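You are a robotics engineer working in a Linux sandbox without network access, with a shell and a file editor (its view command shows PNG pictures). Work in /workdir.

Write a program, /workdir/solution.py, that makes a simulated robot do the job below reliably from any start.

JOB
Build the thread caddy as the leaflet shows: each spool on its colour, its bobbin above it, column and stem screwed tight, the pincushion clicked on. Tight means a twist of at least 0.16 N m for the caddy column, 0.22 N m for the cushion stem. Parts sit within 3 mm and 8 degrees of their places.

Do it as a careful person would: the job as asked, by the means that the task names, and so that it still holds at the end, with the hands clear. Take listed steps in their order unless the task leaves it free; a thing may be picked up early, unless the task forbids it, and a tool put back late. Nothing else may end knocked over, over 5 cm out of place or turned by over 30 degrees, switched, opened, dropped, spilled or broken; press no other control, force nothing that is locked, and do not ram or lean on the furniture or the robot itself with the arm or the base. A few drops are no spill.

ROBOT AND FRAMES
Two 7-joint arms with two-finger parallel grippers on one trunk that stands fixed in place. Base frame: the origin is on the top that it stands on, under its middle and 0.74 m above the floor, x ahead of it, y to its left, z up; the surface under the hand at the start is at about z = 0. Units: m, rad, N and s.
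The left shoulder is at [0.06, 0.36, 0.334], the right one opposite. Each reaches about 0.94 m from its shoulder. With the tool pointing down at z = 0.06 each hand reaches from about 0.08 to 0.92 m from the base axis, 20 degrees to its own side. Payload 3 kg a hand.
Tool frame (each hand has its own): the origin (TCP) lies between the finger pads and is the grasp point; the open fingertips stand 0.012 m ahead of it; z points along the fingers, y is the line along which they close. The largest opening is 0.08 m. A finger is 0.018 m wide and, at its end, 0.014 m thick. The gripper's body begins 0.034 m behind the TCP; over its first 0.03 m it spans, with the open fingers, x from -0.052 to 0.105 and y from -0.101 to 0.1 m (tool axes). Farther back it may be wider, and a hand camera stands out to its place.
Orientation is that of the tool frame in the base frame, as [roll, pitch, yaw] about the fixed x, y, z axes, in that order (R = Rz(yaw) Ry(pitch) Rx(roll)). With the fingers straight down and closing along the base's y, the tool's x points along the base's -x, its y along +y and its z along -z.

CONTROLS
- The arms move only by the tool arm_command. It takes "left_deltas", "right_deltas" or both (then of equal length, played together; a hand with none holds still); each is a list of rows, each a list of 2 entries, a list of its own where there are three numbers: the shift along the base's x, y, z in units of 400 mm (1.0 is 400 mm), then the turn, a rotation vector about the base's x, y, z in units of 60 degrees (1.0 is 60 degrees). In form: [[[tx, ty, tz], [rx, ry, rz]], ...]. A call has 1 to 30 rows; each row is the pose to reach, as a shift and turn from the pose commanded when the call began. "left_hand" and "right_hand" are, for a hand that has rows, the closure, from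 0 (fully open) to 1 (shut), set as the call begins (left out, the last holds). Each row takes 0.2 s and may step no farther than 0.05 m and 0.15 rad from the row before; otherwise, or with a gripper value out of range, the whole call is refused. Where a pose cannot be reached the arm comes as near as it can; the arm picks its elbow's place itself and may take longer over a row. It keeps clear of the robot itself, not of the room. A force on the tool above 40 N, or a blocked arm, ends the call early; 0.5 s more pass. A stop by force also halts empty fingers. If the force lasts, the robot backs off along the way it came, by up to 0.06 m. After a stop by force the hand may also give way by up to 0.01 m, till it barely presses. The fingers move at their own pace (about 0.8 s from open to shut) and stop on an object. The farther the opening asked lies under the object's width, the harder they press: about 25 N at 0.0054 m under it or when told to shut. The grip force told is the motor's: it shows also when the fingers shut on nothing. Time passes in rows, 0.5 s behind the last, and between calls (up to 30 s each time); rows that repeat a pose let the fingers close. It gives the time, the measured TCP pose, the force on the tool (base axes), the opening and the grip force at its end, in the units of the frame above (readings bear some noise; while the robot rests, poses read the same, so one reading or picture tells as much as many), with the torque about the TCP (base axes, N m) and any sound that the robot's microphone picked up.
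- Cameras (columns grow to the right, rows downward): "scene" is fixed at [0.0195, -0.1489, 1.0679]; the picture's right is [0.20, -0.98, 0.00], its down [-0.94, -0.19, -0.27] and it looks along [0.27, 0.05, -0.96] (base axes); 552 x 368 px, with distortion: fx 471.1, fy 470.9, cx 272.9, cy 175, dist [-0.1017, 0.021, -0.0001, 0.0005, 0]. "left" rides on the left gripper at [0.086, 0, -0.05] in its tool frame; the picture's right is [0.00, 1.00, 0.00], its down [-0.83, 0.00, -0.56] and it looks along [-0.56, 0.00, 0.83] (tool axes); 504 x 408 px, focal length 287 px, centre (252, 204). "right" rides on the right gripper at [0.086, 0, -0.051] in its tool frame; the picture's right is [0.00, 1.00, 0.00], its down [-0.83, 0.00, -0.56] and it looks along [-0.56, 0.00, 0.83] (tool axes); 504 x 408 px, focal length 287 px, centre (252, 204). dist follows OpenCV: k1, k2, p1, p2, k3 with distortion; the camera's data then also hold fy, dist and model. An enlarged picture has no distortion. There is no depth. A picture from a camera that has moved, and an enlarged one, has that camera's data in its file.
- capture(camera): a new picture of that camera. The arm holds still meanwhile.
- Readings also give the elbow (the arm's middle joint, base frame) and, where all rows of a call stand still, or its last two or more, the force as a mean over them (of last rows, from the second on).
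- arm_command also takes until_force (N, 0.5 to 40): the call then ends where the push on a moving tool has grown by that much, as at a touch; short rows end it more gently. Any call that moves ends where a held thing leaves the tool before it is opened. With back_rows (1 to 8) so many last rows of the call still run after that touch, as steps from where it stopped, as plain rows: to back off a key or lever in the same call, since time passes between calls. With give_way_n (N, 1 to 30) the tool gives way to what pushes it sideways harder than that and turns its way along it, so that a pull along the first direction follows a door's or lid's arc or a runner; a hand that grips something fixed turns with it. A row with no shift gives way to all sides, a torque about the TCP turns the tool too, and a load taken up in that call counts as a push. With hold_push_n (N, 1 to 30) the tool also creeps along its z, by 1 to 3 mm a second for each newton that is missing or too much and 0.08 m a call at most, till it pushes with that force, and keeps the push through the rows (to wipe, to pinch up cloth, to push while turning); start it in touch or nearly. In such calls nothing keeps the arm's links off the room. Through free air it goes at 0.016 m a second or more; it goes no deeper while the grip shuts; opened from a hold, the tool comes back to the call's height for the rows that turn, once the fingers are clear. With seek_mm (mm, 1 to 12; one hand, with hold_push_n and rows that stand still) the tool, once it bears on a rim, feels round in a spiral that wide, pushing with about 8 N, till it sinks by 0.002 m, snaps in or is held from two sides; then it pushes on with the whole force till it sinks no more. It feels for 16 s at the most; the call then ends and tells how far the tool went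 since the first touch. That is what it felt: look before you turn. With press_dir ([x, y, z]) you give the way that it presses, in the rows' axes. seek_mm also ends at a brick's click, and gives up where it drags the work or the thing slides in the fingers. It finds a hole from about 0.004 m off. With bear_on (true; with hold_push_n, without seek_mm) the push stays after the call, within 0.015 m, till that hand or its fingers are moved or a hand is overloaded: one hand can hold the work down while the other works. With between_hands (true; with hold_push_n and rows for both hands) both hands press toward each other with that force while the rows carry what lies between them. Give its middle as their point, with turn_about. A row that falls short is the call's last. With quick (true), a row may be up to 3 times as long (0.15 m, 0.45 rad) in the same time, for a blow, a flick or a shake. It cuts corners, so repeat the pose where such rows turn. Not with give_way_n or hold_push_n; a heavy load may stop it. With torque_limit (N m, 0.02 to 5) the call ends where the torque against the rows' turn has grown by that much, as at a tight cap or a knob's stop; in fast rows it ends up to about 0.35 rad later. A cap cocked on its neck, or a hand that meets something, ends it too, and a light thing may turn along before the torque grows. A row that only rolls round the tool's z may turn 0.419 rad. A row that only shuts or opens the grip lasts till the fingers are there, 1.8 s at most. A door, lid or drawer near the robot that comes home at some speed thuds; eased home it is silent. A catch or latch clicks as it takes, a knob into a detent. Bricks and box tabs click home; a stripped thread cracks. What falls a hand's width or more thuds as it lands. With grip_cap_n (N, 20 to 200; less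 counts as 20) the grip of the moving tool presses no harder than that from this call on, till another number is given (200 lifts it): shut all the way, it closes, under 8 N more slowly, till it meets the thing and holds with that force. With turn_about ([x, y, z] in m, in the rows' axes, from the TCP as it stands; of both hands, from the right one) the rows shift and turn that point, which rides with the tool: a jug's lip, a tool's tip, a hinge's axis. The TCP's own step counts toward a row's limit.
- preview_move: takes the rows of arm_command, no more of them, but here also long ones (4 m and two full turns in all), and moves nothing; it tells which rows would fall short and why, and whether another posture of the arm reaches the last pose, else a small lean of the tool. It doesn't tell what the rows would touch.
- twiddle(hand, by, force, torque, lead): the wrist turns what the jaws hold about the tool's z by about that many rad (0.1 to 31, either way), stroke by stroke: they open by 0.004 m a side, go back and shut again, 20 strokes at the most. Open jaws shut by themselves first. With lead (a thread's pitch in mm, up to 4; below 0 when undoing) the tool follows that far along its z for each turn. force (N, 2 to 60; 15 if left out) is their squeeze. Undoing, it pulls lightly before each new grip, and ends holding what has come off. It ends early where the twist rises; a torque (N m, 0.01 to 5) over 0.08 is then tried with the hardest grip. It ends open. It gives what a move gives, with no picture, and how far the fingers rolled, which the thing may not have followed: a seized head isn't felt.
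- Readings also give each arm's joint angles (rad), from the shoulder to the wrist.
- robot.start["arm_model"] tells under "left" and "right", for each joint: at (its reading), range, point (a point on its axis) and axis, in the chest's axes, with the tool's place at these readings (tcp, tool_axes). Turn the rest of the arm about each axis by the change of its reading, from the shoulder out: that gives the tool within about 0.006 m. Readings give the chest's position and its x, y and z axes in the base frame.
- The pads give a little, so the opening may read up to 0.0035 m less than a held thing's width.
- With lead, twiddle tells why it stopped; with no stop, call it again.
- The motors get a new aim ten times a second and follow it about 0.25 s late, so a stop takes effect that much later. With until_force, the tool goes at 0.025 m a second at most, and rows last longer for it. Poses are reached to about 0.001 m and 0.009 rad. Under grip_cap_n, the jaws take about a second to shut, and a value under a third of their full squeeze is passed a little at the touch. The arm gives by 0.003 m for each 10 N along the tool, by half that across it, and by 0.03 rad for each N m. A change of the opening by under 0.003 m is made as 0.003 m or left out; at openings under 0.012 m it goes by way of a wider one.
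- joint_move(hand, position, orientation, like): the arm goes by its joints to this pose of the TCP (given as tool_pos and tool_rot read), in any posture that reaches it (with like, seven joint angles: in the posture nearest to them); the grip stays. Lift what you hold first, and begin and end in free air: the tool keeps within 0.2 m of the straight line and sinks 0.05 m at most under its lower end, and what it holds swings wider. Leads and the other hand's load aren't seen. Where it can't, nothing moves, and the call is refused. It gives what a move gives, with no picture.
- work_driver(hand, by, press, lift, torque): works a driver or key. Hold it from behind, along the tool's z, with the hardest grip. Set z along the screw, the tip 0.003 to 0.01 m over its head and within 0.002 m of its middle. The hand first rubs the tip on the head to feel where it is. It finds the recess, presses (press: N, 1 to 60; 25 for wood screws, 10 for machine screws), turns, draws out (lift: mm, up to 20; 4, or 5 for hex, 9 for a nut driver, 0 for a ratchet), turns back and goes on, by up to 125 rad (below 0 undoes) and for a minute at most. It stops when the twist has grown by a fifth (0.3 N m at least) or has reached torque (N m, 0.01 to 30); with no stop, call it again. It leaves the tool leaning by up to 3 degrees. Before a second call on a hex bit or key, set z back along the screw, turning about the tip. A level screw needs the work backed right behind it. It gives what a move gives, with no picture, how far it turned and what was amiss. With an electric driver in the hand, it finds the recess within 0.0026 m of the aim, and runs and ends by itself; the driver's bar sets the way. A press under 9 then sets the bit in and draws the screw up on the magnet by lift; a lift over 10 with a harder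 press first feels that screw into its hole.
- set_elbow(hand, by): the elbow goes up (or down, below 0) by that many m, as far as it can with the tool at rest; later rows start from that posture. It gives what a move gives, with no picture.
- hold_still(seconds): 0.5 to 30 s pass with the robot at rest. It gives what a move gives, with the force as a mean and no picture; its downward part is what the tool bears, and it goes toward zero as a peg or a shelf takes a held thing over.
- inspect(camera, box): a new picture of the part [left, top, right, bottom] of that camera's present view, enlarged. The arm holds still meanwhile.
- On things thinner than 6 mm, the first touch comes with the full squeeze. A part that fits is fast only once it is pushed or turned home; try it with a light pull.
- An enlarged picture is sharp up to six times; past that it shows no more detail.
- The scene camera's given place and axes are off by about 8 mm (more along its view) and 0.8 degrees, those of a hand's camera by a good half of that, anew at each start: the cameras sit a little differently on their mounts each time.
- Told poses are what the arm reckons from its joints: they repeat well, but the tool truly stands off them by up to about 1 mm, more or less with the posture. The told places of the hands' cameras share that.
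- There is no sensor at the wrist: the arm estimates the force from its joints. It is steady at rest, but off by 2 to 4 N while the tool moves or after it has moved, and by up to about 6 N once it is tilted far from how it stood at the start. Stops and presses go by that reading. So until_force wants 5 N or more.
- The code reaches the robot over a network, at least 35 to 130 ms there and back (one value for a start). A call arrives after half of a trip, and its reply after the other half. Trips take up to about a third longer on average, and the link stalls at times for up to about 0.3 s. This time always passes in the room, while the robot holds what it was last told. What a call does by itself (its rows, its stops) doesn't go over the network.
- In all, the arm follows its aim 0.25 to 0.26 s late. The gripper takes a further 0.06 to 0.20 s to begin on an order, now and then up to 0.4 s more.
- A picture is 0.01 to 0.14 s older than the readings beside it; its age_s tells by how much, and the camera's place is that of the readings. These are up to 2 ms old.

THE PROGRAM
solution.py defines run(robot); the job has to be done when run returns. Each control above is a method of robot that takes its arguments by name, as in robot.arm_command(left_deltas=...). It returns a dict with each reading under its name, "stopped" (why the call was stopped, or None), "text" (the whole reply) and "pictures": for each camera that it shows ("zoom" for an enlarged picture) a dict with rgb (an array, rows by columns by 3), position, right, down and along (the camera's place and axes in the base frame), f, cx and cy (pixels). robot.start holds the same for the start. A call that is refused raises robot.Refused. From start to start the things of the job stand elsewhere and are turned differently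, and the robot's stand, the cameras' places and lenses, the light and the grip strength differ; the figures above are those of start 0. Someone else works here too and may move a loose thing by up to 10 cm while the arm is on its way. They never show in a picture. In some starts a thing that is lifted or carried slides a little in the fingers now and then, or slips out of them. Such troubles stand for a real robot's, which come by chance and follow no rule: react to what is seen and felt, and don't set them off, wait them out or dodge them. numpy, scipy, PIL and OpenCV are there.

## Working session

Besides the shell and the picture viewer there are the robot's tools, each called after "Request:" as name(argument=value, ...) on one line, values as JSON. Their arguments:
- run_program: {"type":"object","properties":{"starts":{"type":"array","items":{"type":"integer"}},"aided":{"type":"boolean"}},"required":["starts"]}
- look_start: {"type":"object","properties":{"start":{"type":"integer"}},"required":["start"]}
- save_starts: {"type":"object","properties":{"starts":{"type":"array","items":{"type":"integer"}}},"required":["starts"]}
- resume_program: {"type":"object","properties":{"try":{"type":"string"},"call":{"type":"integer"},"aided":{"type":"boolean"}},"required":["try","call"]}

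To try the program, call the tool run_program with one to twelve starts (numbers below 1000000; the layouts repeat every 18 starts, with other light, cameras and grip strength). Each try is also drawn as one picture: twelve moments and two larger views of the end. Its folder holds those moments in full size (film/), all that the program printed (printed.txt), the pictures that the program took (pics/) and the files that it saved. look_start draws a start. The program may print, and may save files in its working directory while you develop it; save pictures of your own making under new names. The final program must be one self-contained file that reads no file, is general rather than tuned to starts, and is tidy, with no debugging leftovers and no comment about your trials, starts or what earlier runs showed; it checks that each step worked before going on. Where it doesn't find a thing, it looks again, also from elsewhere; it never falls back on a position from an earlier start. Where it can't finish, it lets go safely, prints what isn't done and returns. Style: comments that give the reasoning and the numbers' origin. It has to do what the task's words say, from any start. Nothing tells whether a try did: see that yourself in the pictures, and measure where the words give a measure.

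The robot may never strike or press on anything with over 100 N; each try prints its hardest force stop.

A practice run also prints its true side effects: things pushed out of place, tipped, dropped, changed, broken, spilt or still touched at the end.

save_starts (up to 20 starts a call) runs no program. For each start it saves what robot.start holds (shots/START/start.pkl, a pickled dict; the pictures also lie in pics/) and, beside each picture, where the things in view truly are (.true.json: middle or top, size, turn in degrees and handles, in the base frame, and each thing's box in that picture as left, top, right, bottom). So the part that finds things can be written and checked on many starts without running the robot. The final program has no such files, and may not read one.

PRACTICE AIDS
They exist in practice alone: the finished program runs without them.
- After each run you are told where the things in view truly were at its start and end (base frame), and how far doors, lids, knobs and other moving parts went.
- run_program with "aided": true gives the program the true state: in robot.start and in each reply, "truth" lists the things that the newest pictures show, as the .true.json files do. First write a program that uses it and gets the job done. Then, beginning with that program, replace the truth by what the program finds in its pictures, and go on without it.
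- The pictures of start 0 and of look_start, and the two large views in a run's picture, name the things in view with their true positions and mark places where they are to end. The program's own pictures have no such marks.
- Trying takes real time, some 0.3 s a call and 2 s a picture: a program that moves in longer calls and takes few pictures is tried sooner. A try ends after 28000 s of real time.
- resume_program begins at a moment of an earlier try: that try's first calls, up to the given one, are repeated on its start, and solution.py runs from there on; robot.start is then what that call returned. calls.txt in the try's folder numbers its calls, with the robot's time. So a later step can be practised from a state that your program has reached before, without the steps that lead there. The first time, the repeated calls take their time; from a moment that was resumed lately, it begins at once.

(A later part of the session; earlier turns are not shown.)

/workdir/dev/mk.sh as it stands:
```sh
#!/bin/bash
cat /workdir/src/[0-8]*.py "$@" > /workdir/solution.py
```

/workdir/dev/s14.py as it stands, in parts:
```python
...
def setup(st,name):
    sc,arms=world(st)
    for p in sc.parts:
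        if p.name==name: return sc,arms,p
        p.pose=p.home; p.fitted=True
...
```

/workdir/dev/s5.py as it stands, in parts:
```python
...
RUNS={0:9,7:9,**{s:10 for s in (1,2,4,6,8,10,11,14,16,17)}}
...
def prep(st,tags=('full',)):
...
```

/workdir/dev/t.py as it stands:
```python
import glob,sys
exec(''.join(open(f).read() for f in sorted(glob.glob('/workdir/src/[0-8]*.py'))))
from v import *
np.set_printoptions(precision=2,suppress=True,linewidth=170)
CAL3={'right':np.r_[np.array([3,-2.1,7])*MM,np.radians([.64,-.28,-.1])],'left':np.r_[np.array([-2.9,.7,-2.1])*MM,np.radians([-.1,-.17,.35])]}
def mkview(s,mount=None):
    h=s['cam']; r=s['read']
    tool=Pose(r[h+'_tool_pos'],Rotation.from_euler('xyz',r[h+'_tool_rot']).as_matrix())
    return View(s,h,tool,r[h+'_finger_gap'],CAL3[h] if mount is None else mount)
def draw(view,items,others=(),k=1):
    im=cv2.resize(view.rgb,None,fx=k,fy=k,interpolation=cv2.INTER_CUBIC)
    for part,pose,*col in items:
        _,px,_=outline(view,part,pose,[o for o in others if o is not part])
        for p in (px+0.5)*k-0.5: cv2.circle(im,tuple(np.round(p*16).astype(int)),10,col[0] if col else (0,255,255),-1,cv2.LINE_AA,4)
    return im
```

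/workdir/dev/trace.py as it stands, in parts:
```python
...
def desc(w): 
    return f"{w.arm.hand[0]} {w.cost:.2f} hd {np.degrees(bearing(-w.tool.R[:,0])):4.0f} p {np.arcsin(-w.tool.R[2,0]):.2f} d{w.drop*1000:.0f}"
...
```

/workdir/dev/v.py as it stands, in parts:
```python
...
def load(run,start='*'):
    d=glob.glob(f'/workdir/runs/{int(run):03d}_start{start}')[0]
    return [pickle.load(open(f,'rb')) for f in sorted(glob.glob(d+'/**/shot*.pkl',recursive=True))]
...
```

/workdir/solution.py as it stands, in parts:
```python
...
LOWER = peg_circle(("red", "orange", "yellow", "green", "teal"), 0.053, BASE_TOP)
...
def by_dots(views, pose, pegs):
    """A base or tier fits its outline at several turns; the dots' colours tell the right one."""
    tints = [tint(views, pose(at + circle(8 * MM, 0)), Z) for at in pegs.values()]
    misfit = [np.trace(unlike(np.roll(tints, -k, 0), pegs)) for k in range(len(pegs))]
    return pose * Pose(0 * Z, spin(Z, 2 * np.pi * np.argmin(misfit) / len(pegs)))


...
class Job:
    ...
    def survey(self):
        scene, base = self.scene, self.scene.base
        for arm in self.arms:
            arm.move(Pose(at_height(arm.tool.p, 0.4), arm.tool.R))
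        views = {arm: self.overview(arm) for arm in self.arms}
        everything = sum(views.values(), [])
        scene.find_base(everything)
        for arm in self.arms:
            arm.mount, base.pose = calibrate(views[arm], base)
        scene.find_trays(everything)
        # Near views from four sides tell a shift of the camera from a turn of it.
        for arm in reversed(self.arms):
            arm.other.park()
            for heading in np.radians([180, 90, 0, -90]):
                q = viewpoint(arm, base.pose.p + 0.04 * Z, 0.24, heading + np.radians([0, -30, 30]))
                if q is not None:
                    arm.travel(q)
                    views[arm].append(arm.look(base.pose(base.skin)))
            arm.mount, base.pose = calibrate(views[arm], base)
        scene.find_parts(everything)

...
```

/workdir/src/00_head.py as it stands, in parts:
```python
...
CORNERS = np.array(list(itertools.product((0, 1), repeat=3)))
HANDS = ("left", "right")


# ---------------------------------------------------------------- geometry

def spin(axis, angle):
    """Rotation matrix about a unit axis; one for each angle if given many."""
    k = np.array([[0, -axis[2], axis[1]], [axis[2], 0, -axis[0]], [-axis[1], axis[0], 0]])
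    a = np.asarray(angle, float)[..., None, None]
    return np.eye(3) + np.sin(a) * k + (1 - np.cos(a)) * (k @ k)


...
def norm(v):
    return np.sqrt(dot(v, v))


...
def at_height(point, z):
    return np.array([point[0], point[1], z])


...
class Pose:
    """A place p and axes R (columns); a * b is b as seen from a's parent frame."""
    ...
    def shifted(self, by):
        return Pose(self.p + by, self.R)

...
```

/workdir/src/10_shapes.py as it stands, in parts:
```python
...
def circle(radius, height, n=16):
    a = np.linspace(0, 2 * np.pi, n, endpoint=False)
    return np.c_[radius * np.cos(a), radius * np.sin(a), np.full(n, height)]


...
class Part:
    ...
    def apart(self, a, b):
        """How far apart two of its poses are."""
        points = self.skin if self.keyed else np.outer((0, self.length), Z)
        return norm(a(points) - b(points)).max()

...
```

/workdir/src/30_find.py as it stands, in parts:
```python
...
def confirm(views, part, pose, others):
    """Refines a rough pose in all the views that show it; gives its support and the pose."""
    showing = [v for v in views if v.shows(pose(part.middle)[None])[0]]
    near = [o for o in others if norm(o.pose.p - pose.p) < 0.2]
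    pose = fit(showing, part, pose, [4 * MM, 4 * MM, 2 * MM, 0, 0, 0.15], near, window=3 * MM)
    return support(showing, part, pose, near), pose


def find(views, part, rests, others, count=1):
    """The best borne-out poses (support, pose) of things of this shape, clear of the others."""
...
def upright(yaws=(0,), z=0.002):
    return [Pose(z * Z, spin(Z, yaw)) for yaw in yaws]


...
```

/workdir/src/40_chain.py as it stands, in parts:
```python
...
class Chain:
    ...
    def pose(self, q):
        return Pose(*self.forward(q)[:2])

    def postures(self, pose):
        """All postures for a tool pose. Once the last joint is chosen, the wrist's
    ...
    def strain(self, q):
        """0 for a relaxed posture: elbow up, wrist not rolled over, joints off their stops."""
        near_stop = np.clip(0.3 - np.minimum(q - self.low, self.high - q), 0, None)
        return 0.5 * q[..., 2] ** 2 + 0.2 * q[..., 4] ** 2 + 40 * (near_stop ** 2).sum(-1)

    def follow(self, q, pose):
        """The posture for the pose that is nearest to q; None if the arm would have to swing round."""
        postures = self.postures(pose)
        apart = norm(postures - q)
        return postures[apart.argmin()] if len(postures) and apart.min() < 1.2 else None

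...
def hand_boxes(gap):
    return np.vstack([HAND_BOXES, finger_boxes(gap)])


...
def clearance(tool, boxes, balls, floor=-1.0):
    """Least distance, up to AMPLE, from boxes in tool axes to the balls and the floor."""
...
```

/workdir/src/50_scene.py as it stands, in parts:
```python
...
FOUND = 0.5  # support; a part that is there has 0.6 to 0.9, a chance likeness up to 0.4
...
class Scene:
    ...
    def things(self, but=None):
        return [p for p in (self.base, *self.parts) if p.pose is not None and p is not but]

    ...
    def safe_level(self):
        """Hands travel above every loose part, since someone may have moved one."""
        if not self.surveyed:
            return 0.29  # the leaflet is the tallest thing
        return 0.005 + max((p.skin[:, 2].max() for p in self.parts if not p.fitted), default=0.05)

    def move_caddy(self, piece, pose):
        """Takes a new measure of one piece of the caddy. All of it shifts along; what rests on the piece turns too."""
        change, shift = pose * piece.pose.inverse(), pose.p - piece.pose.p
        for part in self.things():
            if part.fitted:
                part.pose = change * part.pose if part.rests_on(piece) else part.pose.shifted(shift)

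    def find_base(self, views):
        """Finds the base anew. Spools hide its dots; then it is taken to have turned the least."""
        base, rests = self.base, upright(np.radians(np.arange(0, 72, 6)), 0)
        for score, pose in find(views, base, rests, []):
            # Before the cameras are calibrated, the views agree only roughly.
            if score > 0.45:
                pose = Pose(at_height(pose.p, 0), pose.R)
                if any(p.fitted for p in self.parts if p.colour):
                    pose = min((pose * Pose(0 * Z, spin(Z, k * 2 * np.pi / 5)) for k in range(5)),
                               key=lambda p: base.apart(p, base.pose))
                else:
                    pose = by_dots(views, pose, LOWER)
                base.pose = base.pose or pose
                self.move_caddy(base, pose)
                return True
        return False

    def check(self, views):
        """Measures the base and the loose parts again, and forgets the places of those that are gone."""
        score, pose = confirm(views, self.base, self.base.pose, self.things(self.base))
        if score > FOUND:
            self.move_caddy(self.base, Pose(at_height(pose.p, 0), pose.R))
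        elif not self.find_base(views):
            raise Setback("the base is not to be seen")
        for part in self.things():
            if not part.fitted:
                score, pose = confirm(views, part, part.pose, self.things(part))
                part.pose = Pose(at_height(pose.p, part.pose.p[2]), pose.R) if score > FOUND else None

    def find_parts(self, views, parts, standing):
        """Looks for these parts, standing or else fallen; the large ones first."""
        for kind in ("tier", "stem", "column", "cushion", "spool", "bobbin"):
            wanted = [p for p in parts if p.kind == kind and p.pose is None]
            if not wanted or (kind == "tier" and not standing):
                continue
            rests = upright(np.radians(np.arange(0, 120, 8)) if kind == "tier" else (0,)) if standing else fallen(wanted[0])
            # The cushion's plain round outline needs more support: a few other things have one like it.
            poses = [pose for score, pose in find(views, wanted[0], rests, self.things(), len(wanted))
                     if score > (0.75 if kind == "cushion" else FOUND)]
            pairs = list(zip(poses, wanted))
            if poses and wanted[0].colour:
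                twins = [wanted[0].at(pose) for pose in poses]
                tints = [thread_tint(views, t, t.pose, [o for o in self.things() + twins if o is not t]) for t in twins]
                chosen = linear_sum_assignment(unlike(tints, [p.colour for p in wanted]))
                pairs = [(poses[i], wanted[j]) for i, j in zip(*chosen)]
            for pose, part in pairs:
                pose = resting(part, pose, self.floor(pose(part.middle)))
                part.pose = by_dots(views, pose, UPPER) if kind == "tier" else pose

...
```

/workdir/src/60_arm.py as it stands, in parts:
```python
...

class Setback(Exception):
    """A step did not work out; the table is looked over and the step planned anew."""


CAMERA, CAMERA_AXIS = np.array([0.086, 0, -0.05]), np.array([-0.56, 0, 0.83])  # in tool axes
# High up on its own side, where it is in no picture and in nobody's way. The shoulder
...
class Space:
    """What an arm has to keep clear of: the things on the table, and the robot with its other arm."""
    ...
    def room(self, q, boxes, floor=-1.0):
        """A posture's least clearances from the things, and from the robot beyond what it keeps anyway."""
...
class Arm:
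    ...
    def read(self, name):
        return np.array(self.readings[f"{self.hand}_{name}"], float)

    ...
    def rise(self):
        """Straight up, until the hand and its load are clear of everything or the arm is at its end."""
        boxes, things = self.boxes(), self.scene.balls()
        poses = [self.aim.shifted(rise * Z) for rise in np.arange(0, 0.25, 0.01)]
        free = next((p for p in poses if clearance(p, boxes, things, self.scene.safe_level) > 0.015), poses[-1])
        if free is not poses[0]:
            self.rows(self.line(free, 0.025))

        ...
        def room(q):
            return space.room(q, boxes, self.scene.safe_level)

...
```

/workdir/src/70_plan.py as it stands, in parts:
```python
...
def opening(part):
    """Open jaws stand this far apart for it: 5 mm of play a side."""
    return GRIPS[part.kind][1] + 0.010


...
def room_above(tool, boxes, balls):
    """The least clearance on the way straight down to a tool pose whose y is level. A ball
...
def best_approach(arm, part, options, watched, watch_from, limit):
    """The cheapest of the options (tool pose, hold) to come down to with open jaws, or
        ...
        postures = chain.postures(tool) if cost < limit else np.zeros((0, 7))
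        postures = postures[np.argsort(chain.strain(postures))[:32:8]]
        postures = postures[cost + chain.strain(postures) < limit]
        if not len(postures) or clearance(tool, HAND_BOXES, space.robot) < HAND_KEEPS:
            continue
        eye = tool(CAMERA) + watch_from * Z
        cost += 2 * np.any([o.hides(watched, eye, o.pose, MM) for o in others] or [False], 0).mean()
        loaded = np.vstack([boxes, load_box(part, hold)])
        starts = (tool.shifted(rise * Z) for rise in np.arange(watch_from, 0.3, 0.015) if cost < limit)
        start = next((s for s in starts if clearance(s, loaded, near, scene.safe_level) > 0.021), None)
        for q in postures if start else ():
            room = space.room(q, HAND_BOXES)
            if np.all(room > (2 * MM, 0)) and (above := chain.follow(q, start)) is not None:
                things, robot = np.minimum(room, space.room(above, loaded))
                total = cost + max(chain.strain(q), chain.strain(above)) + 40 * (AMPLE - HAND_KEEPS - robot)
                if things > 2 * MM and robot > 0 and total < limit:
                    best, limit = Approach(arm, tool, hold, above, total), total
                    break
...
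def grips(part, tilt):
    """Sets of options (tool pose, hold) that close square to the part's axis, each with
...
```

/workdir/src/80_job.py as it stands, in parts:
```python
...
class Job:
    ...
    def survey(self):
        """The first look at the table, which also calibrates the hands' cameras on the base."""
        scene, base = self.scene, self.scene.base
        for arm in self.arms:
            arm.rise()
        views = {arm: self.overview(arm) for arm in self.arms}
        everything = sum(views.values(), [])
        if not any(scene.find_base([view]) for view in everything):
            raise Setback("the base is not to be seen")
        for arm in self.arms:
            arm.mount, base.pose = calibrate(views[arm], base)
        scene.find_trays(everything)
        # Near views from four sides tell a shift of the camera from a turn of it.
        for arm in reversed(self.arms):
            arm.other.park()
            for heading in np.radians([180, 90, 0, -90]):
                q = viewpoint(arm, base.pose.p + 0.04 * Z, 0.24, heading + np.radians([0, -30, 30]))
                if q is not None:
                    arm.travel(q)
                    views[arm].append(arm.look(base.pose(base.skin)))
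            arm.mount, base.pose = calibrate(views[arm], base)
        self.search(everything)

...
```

```bash
cd /workdir/dev && cat > s17.py <<'EOF'
from s14 import *
sc,arms,part=setup(0,'yellow bobbin'); arm=arms[1]; space=Space(arm,but=part); chain=arm.chain
print(sc.safe_level)
watched=part.pose(circle(part.radius, part.face, 8))
for c,options in grips(part,-.86):
    w=best_approach(arm,part,options,watched,.05,20); print(w and (desc(w),w.above,chain.pose(w.above).p))
    tool,hold=options[29]; boxes=hand_boxes(opening(part))
    near = space.things[norm((space.things[:, :3] - watched[0])[:, :2]) < 0.25]
    print(room_above(tool,boxes,near))
    for r in (.1,.11,.12,.125,.14):
        Q=chain.postures(tool); q=Q[np.argmin(chain.strain(Q))]; ab=chain.follow(q,tool.shifted(r*Z))
        print(r,clearance(tool.shifted(r*Z),boxes,near,sc.safe_level),ab,ab is not None and space.room(ab,boxes))
EOF
OMP_NUM_THREADS=1 timeout 300 python3 s17.py
```

```text
0.09100000000000001
None
0.01540307894340412
0.1 0.011999999999999997 [ 0.77  1.43 -1.42  2.9   1.    1.93 -0.97] [0.04 0.01]
0.11 0.021999999999999978 [ 0.79  1.48 -1.44  2.9   0.97  1.98 -1.  ] [0.04 0.01]
0.12 0.03199999999999999 [ 0.79  1.48 -1.48  2.9   0.93  1.98 -1.  ] [ 0.04 -0.  ]
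0.125 0.03699999999999999 [ 0.79  1.47 -1.5   2.9   0.91  1.99 -1.  ] [ 0.04 -0.  ]
0.14 0.04 [ 0.8   1.51 -1.55  2.9   0.87  2.03 -1.03] [ 0.04 -0.02]
('r 6.22 hd  -50 p -0.86 d0', array([ 1.04,  1.05, -1.64,  2.98,  0.69,  1.59, -0.86]), array([ 0.1 , -0.47,  0.15]))
0.017896125376739187
0.1 0.014499999999999999 [ 0.77  1.43 -1.43  2.9   0.99  1.93 -0.97] [0.04 0.01]
0.11 0.02449999999999998 [ 0.79  1.48 -1.45  2.9   0.96  1.98 -1.  ] [0.04 0.01]
0.12 0.03449999999999999 [ 0.79  1.47 -1.49  2.9   0.92  1.99 -1.  ] [ 0.04 -0.  ]
0.125 0.03949999999999999 [ 0.79  1.47 -1.52  2.9   0.9   1.99 -1.  ] [ 0.04 -0.01]
0.14 0.04 [ 0.8   1.51 -1.56  2.9   0.86  2.03 -1.03] [ 0.04 -0.02]
('r 5.68 hd  -40 p -0.86 d0', array([ 1.16,  1.49, -1.48,  2.95,  0.87,  1.86, -1.17]), array([ 0.1 , -0.47,  0.15]))
0.019766772718466732
0.1 0.0165 [ 0.78  1.43 -1.44  2.9   0.98  1.93 -0.97] [0.04 0.01]
0.11 0.026499999999999982 [ 0.79  1.48 -1.46  2.9   0.96  1.98 -1.  ] [0.04 0.  ]
0.12 0.03649999999999999 [ 0.79  1.47 -1.5   2.9   0.92  1.99 -1.  ] [ 0.04 -0.  ]
0.125 0.04 [ 0.8   1.47 -1.52  2.9   0.9   1.99 -1.  ] [ 0.04 -0.01]
0.14 0.04 [ 0.8   1.51 -1.57  2.9   0.85  2.03 -1.03] [ 0.04 -0.02]
```

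```bash
cd /workdir && python3 - <<'EOF'
p='src/50_scene.py'; s=open(p).read()
s=s.replace("return 0.005 + max((p.skin","return max((p.skin")
open(p,'w').write(s)
p='src/70_plan.py'; s=open(p).read()
s=s.replace("np.arange(watch_from, 0.3, 0.015)","np.arange(watch_from, 0.3, 0.01)").replace("scene.safe_level) > 0.021), None)","scene.safe_level) > 0.018), None)")
open(p,'w').write(s)
p='src/60_arm.py'; s=open(p).read()
s=s.replace("self.scene.safe_level) > 0.015), poses[-1])","self.scene.safe_level) > 0.014), poses[-1])")
open(p,'w').write(s)
EOF
cd dev; export OMP_NUM_THREADS=1; timeout 200 python3 s12.py 0; cat > s18.py <<'EOF'
from s5 import *
# base finding with uncalibrated single views, and the part search on the survey views
for st in map(int,sys.argv[1:]):
    S=load(RUNS[st],st); V=[mkview(s,np.zeros(6)) for s in S if s['tag']=='full']
    S,VV,B,out=prep(st); sc=Scene(); line=f'{st}: '; t=time.time()
    for v in V[:10]:
        f=find([v],sc.base,upright(np.radians(np.arange(0,72,6)),0),[])
        line+=' '.join(f'{s:.2f}/{norm(p.p-B.pose.p)*1000:.0f}' for s,p in f)+' | '
    print(line,round(time.time()-t),flush=True)
EOF
(timeout 500 python3 s18.py 0 1 2 4 6 7 > /tmp/o1.txt 2>&1 & timeout 500 python3 s18.py 8 10 11 14 16 17 > /tmp/o2.txt 2>&1; wait); cat /tmp/o1.txt /tmp/o2.txt
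```

```text
START 0 [ 0.26 -0.13 -0.  ] 2 12743
yellow bobbin [ 0.1  -0.47] |  r 5.08 hd  -60 p -0.86 d0 > r 1.83 hd    5 p -0.86 d0 7.2s
red bobbin    [0.18 0.1 ] |  r 1.84 hd -160 p -0.25 d0 > r 2.78 hd -145 p -0.25 d0 8.1s
total 46s
0: 0.29/320 | 0.83/3 | 0.79/3 | 0.30/1020 | 0.83/7 | 0.77/7 | 0.78/7 | 0.78/6 |  4
1: 0.82/9 | 0.74/4 | 0.80/9 | 0.79/7 | 0.28/324 | 0.79/9 | 0.74/7 | 0.78/8 |  4
2: 0.19/323 | 0.82/7 | 0.82/10 | 0.80/12 | 0.81/6 | 0.61/7 | 0.79/6 | 0.82/9 |  4
4: 0.82/6 | 0.84/5 | 0.81/6 | 0.80/4 | 0.35/337 | 0.83/6 | 0.80/9 | 0.27/315 |  4
6: 0.78/6 | 0.80/3 | 0.79/6 | 0.74/5 | 0.32/321 | 0.82/10 | 0.69/9 | 0.74/10 |  4
7: 0.74/2 | 0.83/4 | 0.76/5 | 0.70/5 | 0.34/329 | 0.85/6 | 0.78/1 | 0.32/327 |  4
8: 0.50/19 | 0.75/4 | 0.77/3 | 0.73/4 | 0.37/309 | 0.85/2 | 0.71/5 | 0.79/7 |  4
10: 0.80/8 | 0.82/5 | 0.80/7 | 0.77/6 | 0.31/312 | 0.83/10 | 0.79/9 | 0.30/338 |  4
11: 0.79/3 | 0.71/5 | 0.76/4 | 0.74/6 | 0.33/319 | 0.84/9 | 0.77/7 | 0.83/5 |  4
14: 0.19/309 | 0.80/3 | 0.78/4 | 0.79/3 | 0.31/328 | 0.79/6 | 0.74/6 | 0.78/8 |  4
16: 0.80/4 | 0.84/5 | 0.81/5 | 0.79/6 | 0.36/335 | 0.82/5 | 0.81/5 | 0.31/335 |  4
17: 0.19/353 | 0.78/3 | 0.81/5 | 0.79/3 | 0.82/9 | 0.83/7 | 0.78/6 | 0.83/4 |  4
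```

```bash
cd /workdir && python3 - <<'EOF'
p='src/50_scene.py'; s=open(p).read()
a=s.index('    def find_base'); b=s.index('    def find_parts')
s=s[:a]+'''    def find_base(self, views):
        """Finds the base anew, in the one view that shows it best: until the cameras are
        calibrated, views don't agree. If spools hide its dots, it is taken to have turned the least."""
        base, rests = self.base, upright(np.radians(np.arange(0, 72, 6)), 0)
        score, pose, view = max(((*f, v) for v in views for f in find([v], base, rests, [])),
                                key=lambda f: f[0], default=(0, None, None))
        if score < FOUND:
            raise Setback("the base is not to be seen")
        pose = Pose(at_height(pose.p, 0), pose.R)
        if any(p.fitted for p in self.parts if p.colour):
            pose = min((pose * Pose(0 * Z, spin(Z, k * 2 * np.pi / 5)) for k in range(5)),
                       key=lambda p: base.apart(p, base.pose))
        else:
            pose = by_dots([view], pose, LOWER)
        base.pose = base.pose or pose
        self.move_caddy(base, pose)

    def check(self, views):
        """Measures the base and the loose parts again, and forgets the places of those that are gone."""
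        score, pose = confirm(views, self.base, self.base.pose, self.things(self.base))
        if score > FOUND:
            self.move_caddy(self.base, Pose(at_height(pose.p, 0), pose.R))
        else:
            self.find_base(views)
        for part in self.things():
            if not part.fitted:
                score, pose = confirm(views, part, part.pose, self.things(part))
                part.pose = Pose(at_height(pose.p, part.pose.p[2]), pose.R) if score > FOUND else None

'''+s[b:]
open(p,'w').write(s)
p='src/80_job.py'; s=open(p).read()
s=s.replace('''        if not any(scene.find_base([view]) for view in everything):
            raise Setback("the base is not to be seen")
''','''        scene.find_base(everything)
''')
open(p,'w').write(s)
p='src/60_arm.py'; s=open(p).read()
c='''class Setback(Exception):
    """A step did not work out; the table is looked over and the step planned anew."""


'''
s=s.replace(c,''); open(p,'w').write(s)
p='src/00_head.py'; s=open(p).read()
s=s.replace('''HANDS = ("left", "right")


''','''HANDS = ("left", "right")


'''+c); open(p,'w').write(s)
EOF
dev/mk.sh dev/trace.py && python3 -m pyflakes solution.py 2>&1 | head; python3 -c "
import ast;ast.parse(open('/workdir/solution.py').read())"
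```

```text
python3.13: No module named pyflakes
```

Request:
run_program(starts=[18,20,22,26], aided=true)

```text
start 18: the program ran to its end; ended at 1131 s after 641 calls; force stops 0; side effects: none; picture: runs/015_start18/film.png
truly, at the start (base frame, m): caddy tier middle [0.383, -0.416, 0.043], turned -85.0 degrees; silk spool middle [0.283, -0.304, 0.029], turned -85.0 degrees; silk bobbin middle [0.179, 0.096, 0.01], turned -173.0 degrees; silk spool middle [0.369, 0.035, 0.029], turned -91.0 degrees; silk bobbin middle [0.281, -0.356, 0.01], turned 88.0 degrees; silk spool middle [0.296, 0.189, 0.029], turned -91.0 degrees; silk spool middle [0.294, 0.033, 0.029], turned -91.0 degrees; silk bobbin middle [0.234, -0.372, 0.01], turned 5.0 degrees; silk spool middle [0.343, -0.297, 0.029], turned -85.0 degrees; silk bobbin middle [0.196, 0.194, 0.01], turned -91.0 degrees; silk spool middle [0.295, 0.111, 0.029], turned -91.0 degrees; silk bobbin middle [0.292, -0.413, 0.01], turned 23.0 degrees; silk spool middle [0.25, 0.184, 0.029], turned -117.0 degrees; silk bobbin middle [0.194, 0.032, 0.01], turned -91.0 degrees; silk spool middle [0.247, 0.085, 0.029], turned -75.0 degrees; silk bobbin middle [0.19, 0.14, 0.01], turned -91.0 degrees
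truly, at the end (base frame, m): caddy tier middle [0.383, -0.416, 0.043], turned -85.0 degrees; silk spool middle [0.205, -0.13, 0.047], turned 49.0 degrees; silk bobbin middle [0.179, 0.096, 0.01], turned -173.0 degrees; silk spool middle [0.245, -0.178, 0.047], turned 128.0 degrees; silk bobbin middle [0.281, -0.356, 0.01], turned 88.0 degrees; silk spool middle [0.303, -0.153, 0.047], turned -156.0 degrees; silk bobbin middle [0.101, -0.47, 0.006], turned -116.0 degrees; silk spool middle [0.298, -0.091, 0.047], turned 151.0 degrees; silk bobbin middle [0.298, -0.091, 0.078], turned -171.0 degrees; silk spool middle [0.237, -0.077, 0.047], turned -103.0 degrees; silk bobbin middle [0.237, -0.077, 0.078], turned -146.0 degrees; silk spool middle [0.295, 0.111, 0.029], turned -91.0 degrees; silk bobbin middle [0.292, -0.413, 0.01], turned 23.0 degrees; silk spool middle [0.25, 0.184, 0.029], turned -117.0 degrees; silk bobbin middle [0.194, 0.032, 0.01], turned -91.0 degrees; silk spool middle [0.247, 0.085, 0.029], turned -75.0 degrees
yellow bobbin: the right arm would fall short
yellow bobbin: no grip reaches the yellow bobbin
yellow bobbin: no grip reaches the yellow bobbin
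yellow bobbin: no grip reaches the yellow bobbin
yellow bobbin: no grip reaches the yellow bobbin
yellow bobbin: no grip reaches the yellow bobbin
yellow bobbin: no grip reaches the yellow bobbin
yellow bobbin: no grip reaches the yellow bobbin
yellow bobbin: no grip reaches the yellow bobbin
yellow bobbin: no grip reaches the yellow bobbin
yellow bobbin: no grip reaches the yellow bobbin
yellow bobbin: no grip reaches the yellow bobbin
Not done: yellow bobbin, orange bobbin, red bobbin, tier, stem, pink spool, purple spool, blue spool, pink bobbin, purple bobbin, blue bobbin, cushion

start 20: the program ran to its end; ended at 1248 s after 728 calls; force stops 0; side effects: none; picture: runs/015_start20/film.png
truly, at the start (base frame, m): caddy tier middle [0.446, -0.255, 0.043], turned -79.0 degrees; silk spool middle [0.346, -0.155, 0.029], turned 44.0 degrees; silk bobbin middle [0.262, 0.251, 0.01], turned -89.0 degrees; silk spool middle [0.438, 0.204, 0.029], turned -89.0 degrees; silk bobbin middle [0.337, -0.225, 0.01], turned 94.0 degrees; silk spool middle [0.36, 0.356, 0.029], turned -89.0 degrees; silk bobbin middle [0.181, -0.345, 0.006], turned 160.0 degrees; silk spool middle [0.363, 0.2, 0.029], turned -89.0 degrees; silk bobbin middle [0.281, -0.162, 0.01], turned -79.0 degrees; silk spool middle [0.394, -0.141, 0.029], turned -79.0 degrees; silk bobbin middle [0.249, 0.361, 0.01], turned -122.0 degrees; silk spool middle [0.362, 0.278, 0.029], turned -89.0 degrees; silk bobbin middle [0.323, -0.272, 0.01], turned -166.0 degrees; silk spool middle [0.309, 0.327, 0.029], turned -89.0 degrees; silk bobbin middle [0.263, 0.212, 0.01], turned 120.0 degrees; silk spool middle [0.31, 0.232, 0.029], turned -89.0 degrees
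truly, at the end (base frame, m): caddy tier middle [0.446, -0.255, 0.043], turned -79.0 degrees; silk spool middle [0.261, 0.017, 0.047], turned 20.0 degrees; silk bobbin middle [0.262, 0.251, 0.01], turned -89.0 degrees; silk spool middle [0.3, -0.031, 0.047], turned -176.0 degrees; silk bobbin middle [0.337, -0.225, 0.01], turned 94.0 degrees; silk spool middle [0.358, -0.008, 0.047], turned -14.0 degrees; silk bobbin middle [0.181, -0.345, 0.006], turned 160.0 degrees; silk spool middle [0.355, 0.055, 0.047], turned 143.0 degrees; silk bobbin middle [0.355, 0.054, 0.078], turned 64.0 degrees; silk spool middle [0.295, 0.07, 0.047], turned -156.0 degrees; silk bobbin middle [0.295, 0.07, 0.078], turned -51.0 degrees; silk spool middle [0.362, 0.278, 0.029], turned -89.0 degrees; silk bobbin middle [0.323, -0.272, 0.01], turned -166.0 degrees; silk spool middle [0.309, 0.327, 0.029], turned -89.0 degrees; silk bobbin middle [0.263, 0.212, 0.01], turned 120.0 degrees; silk spool middle [0.31, 0.232, 0.029], turned -89.0 degrees
red spool: the left hand did not get through
yellow bobbin: the left arm would fall short
yellow bobbin: the left arm would fall short
yellow bobbin: the left arm did not get through
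yellow bobbin: the left arm would fall short
yellow bobbin: the left arm would fall short
yellow bobbin: the left arm did not get through
yellow bobbin: the right arm would fall short
yellow bobbin: the left arm would fall short
yellow bobbin: no grip reaches the yellow bobbin
yellow bobbin: no grip reaches the yellow bobbin
yellow bobbin: no grip reaches the yellow bobbin
yellow bobbin: no grip reaches the yellow bobbin
Not done: yellow bobbin, orange bobbin, red bobbin, tier, stem, pink spool, purple spool, blue spool, pink bobbin, purple bobbin, blue bobbin, cushion

start 22: the program ran to its end; ended at 2248 s after 1468 calls; force stops 1, the hardest at 83 N; side effects: none; picture: runs/015_start22/film.png
truly, at the start (base frame, m): caddy tier middle [0.385, -0.035, 0.043], turned -84.0 degrees; silk spool middle [0.282, 0.074, 0.029], turned -84.0 degrees; silk bobbin middle [0.194, 0.485, 0.01], turned -88.0 degrees; silk spool middle [0.37, 0.441, 0.029], turned -88.0 degrees; silk bobbin middle [0.281, 0.024, 0.01], turned 1.0 degrees; silk spool middle [0.291, 0.592, 0.029], turned -88.0 degrees; silk spool middle [0.296, 0.436, 0.029], turned -88.0 degrees; silk bobbin middle [0.24, 0.007, 0.01], turned 5.0 degrees; silk spool middle [0.341, 0.083, 0.029], turned -84.0 degrees; silk bobbin middle [0.191, 0.592, 0.01], turned -88.0 degrees; silk spool middle [0.293, 0.514, 0.029], turned -88.0 degrees; silk spool middle [0.24, 0.562, 0.029], turned -88.0 degrees; silk bobbin middle [0.242, 0.413, 0.01], turned 52.0 degrees; silk spool middle [0.243, 0.467, 0.029], turned -88.0 degrees; silk bobbin middle [0.187, 0.538, 0.01], turned -88.0 degrees; caddy column middle [0.369, 0.596, 0.065], turned -88.0 degrees
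truly, at the end (base frame, m): caddy tier middle [0.253, 0.257, 0.149], turned -91.0 degrees; silk spool middle [0.298, 0.23, 0.047], turned -132.0 degrees; silk bobbin middle [0.299, 0.23, 0.078], turned -134.0 degrees; silk spool middle [0.292, 0.291, 0.047], turned -24.0 degrees; silk bobbin middle [0.292, 0.292, 0.078], turned -170.0 degrees; silk spool middle [0.231, 0.305, 0.047], turned -99.0 degrees; silk bobbin middle [0.232, 0.305, 0.078], turned -38.0 degrees; silk spool middle [0.293, 0.514, 0.029], turned -88.0 degrees; silk bobbin middle [0.239, -0.041, 0.01], turned -84.0 degrees; silk spool middle [0.24, 0.562, 0.029], turned -88.0 degrees; silk bobbin middle [0.242, 0.413, 0.01], turned 52.0 degrees; silk spool middle [0.375, 0.004, 0.029], turned -84.0 degrees; silk bobbin middle [0.187, 0.538, 0.01], turned -88.0 degrees; caddy column middle [0.253, 0.257, 0.083], turned -39.0 degrees; cushion stem middle [0.253, 0.257, 0.179], turned 81.0 degrees; pincushion middle [0.371, 0.526, 0.021], turned -88.0 degrees
yellow spool: the yellow spool has slid in the fingers
yellow spool: no free way for the left arm
yellow spool: the left arm did not get through
yellow spool: the yellow spool has slid in the fingers
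yellow spool: no free way for the left arm
yellow spool: the yellow spool does not find its pin
red bobbin: no free way for the left arm
pink spool: the tier is not where it was
pink spool: the tier is not where it was
pink spool: the tier is not where it was
pink spool: the tier is not where it was
pink spool: the tier is not where it was
pink spool: the tier is not where it was
pink spool: the tier is not where it was
pink spool: the tier is not where it was
pink spool: the base is not to be seen
pink spool: the base is not to be seen
pink spool: the base is not to be seen
pink spool: the base is not to be seen
Not done: pink spool, purple spool, blue spool, pink bobbin, purple bobbin, blue bobbin, cushion

start 26: the program ran to its end; ended at 1925 s after 1289 calls; force stops 0; side effects: none; picture: runs/015_start26/film.png
truly, at the start (base frame, m): caddy tier middle [0.362, -0.19, 0.043], turned -85.0 degrees; silk spool middle [0.261, -0.079, 0.029], turned -85.0 degrees; silk bobbin middle [0.279, 0.256, 0.01], turned -130.0 degrees; silk spool middle [0.413, 0.271, 0.029], turned -92.0 degrees; silk bobbin middle [0.263, -0.16, 0.01], turned 44.0 degrees; silk spool middle [0.343, 0.426, 0.029], turned -92.0 degrees; silk bobbin middle [0.202, -0.269, 0.01], turned 13.0 degrees; silk spool middle [0.338, 0.27, 0.029], turned -92.0 degrees; silk bobbin middle [0.206, -0.082, 0.01], turned -85.0 degrees; silk spool middle [0.32, -0.071, 0.029], turned -85.0 degrees; silk bobbin middle [0.243, 0.433, 0.01], turned -92.0 degrees; silk spool middle [0.34, 0.348, 0.029], turned -92.0 degrees; silk bobbin middle [0.246, -0.121, 0.01], turned -179.0 degrees; silk spool middle [0.29, 0.399, 0.029], turned -92.0 degrees; silk bobbin middle [0.233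, 0.311, 0.01], turned -121.0 degrees; silk spool middle [0.285, 0.328, 0.029], turned 54.0 degrees
truly, at the end (base frame, m): caddy tier middle [0.273, 0.089, 0.149], turned -93.0 degrees; silk spool middle [0.221, 0.091, 0.047], turned 54.0 degrees; silk bobbin middle [0.22, 0.091, 0.078], turned -3.0 degrees; silk spool middle [0.255, 0.04, 0.047], turned 158.0 degrees; silk bobbin middle [0.255, 0.039, 0.078], turned 143.0 degrees; silk spool middle [0.315, 0.058, 0.047], turned -12.0 degrees; silk bobbin middle [0.315, 0.057, 0.078], turned 80.0 degrees; silk spool middle [0.317, 0.119, 0.047], turned 137.0 degrees; silk bobbin middle [0.317, 0.119, 0.078], turned 35.0 degrees; silk spool middle [0.258, 0.14, 0.047], turned -168.0 degrees; silk bobbin middle [0.258, 0.141, 0.078], turned 18.0 degrees; silk spool middle [0.229, 0.092, 0.145], turned 56.0 degrees; silk bobbin middle [0.246, -0.121, 0.01], turned -179.0 degrees; silk spool middle [0.294, 0.049, 0.145], turned -70.0 degrees; silk bobbin middle [0.233, 0.311, 0.01], turned -121.0 degrees; silk spool middle [0.298, 0.126, 0.145], turned -78.0 degrees
pink spool: the pink spool does not sit on its place
purple spool: the purple spool does not sit on its place
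blue spool: the blue spool does not sit on its place
blue spool: the blue spool does not find its pin
pink bobbin: the tier is not where it was
pink bobbin: the pink bobbin does not sit on its place
pink bobbin: no grip reaches the pink bobbin
pink bobbin: no grip reaches the pink bobbin
pink bobbin: no grip reaches the pink bobbin
pink bobbin: no grip reaches the pink bobbin
pink bobbin: no grip reaches the pink bobbin
pink bobbin: no grip reaches the pink bobbin
pink bobbin: no grip reaches the pink bobbin
pink bobbin: no grip reaches the pink bobbin
pink bobbin: no grip reaches the pink bobbin
pink bobbin: no grip reaches the pink bobbin
Not done: pink bobbin, purple bobbin, blue bobbin, cushion
```

```bash
cd /workdir
grep -n -E "PREVIEW|SETBACK|REFUSED" runs/015_start18/log.txt | cut -c1-300 | head -5; grep -A14 "====  yellow bobbin" runs/015_start18/log.txt | cut -c1-200; echo; grep -E "PREVIEW|SETBACK|REFUSED|PLAN yellow b" runs/015_start20/log.txt | cut -c1-330 | head -34
```

```text
554:  REFUSED 270 joint_move joint_move was refused: it found no way there; nothing moved
575:  REFUSED 281 joint_move joint_move was refused: it found no way there; nothing moved
623:  REFUSED 305 joint_move joint_move was refused: it found no way there; nothing moved
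628:  PREVIEW right hand would fall short: row 5, 6 (row 5: the arm would meet the robot's body; short by 0.01 m and 0.0 rad; no clear posture reaches the last pose from here; it does with the tool turned by [0.105, 0.192, 0.14] rad about the base axes)
629:  SETBACK in advance : the right arm would fall short
====  yellow bobbin
  PLAN yellow bobbin ('yellow bobbin', 'r 5.15 hd  -60 p -0.86 d0', 'r 1.83 hd    5 p -0.86 d0', 'None') 7.3s
  c300 t502 l joint  -> [650.  325.4 490.8] gap 30.5 F[ 0.2 -0.2 -0.1] g0 dq 0.21 
     TEXT head pan, tilt: [-0.199, 1.119]
  c301 t504 l joint  -> [246.  791.2 712.7] gap 30.5 F[0.9 1.2 0.5] g0  
     TEXT head pan, tilt: [-0.199, 1.119]
  c302 t505 r arm_c {'right_hand': 0.61875} -> [ 246.9 -791.   712.2] gap 30.2 F[ 0.  -0.5  0.2] g0  
     TEXT head pan, tilt: [-0.199, 1.119]
  c303 t507 r joint  -> [ 435.  -612.1  451.8] gap 30.2 F[-1.3  2.4  1.2] g0  
     TEXT head pan, tilt: [-0.199, 1.119]
  c304 t509 r joint  -> [ 319.5 -506.6  212. ] gap 30.2 F[-0.1  5.  -0.5] g0  
     TEXT head pan, tilt: [-0.199, 1.119]
  REFUSED 305 joint_move joint_move was refused: it found no way there; nothing moved
  c306 t517 r arm_c  -> [  98.4 -470.1  137.5] gap 30.2 F[0.6 2.1 0.4] g0  
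     TEXT head pan, tilt: [-0.199, 1.119]

  SETBACK in advance : the left hand did not get through
  PLAN yellow bobbin ('yellow bobbin', 'l 1.81 hd -170 p 0.50 d0', 'l 1.17 hd  143 p 0.50 d0', 'None') 4.7s
  PREVIEW left hand would fall short: row 3, 4, 5, 6 (row 3: the arm would meet the robot's body; short by 0.011 m and 0.0 rad; no clear posture reaches the last pose from here; it does with the tool turned by [-0.192, 0.157, 0.087] rad about the base axes)
  SETBACK in advance : the left arm would fall short
  PLAN yellow bobbin ('yellow bobbin', 'l 2.43 hd   10 p -0.86 d0', 'l 1.78 hd  -47 p -0.86 d0', 'None') 8.7s
  PREVIEW left hand would fall short: row 5, 6 (row 5: the arm would meet the robot's body; short by 0.011 m and 0.0 rad; no clear posture reaches the last pose from here; it does with the tool turned by [-0.157, 0.157, 0.14] rad about the base axes)
  SETBACK in advance : the left arm would fall short
  PLAN yellow bobbin ('yellow bobbin', 'l 2.79 hd   50 p -0.86 d0', 'l 1.78 hd  -47 p -0.86 d0', 'None') 8.4s
  REFUSED 422 joint_move joint_move was refused: it found no way there; nothing moved
  SETBACK in advance : the left arm did not get through
  PLAN yellow bobbin ('yellow bobbin', 'l 3.77 hd -170 p 0.50 d0', 'l 1.17 hd  143 p 0.50 d0', 'None') 8.3s
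  PREVIEW left hand would fall short: row 4, 5, 6, 7 (row 4: the arm would meet the robot's body; short by 0.018 m and 0.0 rad; no clear posture reaches the last pose from here; it does with the tool turned by [-0.192, 0.157, 0.087] rad about the base axes)
  SETBACK in advance : the left arm would fall short
  PLAN yellow bobbin ('yellow bobbin', 'l 4.42 hd   10 p -0.86 d0', 'l 1.78 hd  -47 p -0.86 d0', 'None') 8.3s
  PREVIEW left hand would fall short: row 5, 6 (row 5: the arm would meet the robot's body; short by 0.01 m and 0.0 rad; no clear posture reaches the last pose from here; it does with the tool turned by [-0.157, 0.157, 0.14] rad about the base axes)
  SETBACK in advance : the left arm would fall short
  PLAN yellow bobbin ('yellow bobbin', 'l 4.78 hd   50 p -0.86 d0', 'l 1.78 hd  -38 p -0.86 d0', 'None') 8.2s
  REFUSED 529 joint_move joint_move was refused: it found no way there; nothing moved
  SETBACK in advance : the left arm did not get through
  PLAN yellow bobbin ('yellow bobbin', 'r 4.88 hd   -0 p -0.86 d0', 'r 1.85 hd    0 p -0.86 d0', 'None') 8.2s
  REFUSED 563 joint_move joint_move was refused: it found no way there; nothing moved
  PREVIEW right hand would fall short: row 5, 6 (row 5: the arm would meet the robot's body; short by 0.01 m and 0.0 rad; no clear posture reaches the last pose from here; it does with the tool turned by [-0.122, 0.192, 0.14] rad about the base axes)
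  SETBACK in advance : the right arm would fall short
  PLAN yellow bobbin ('yellow bobbin', 'l 5.73 hd -170 p 0.50 d0', 'l 1.18 hd  152 p 0.50 d0', 'None') 8.1s
  PREVIEW left hand would fall short: row 4, 5, 6, 7 (row 4: the arm would meet the robot's body; short by 0.018 m and 0.0 rad; no clear posture reaches the last pose from here; it does with the tool turned by [-0.192, 0.157, 0.087] rad about the base axes)
  SETBACK in advance : the left arm would fall short
  PLAN yellow bobbin None 6.8s
  SETBACK in advance : no grip reaches the yellow bobbin
  PLAN yellow bobbin None 6.9s
  SETBACK in advance : no grip reaches the yellow bobbin
  PLAN yellow bobbin None 6.8s
  SETBACK in advance : no grip reaches the yellow bobbin
  PLAN yellow bobbin None 7.2s
  SETBACK in advance : no grip reaches the yellow bobbin
```

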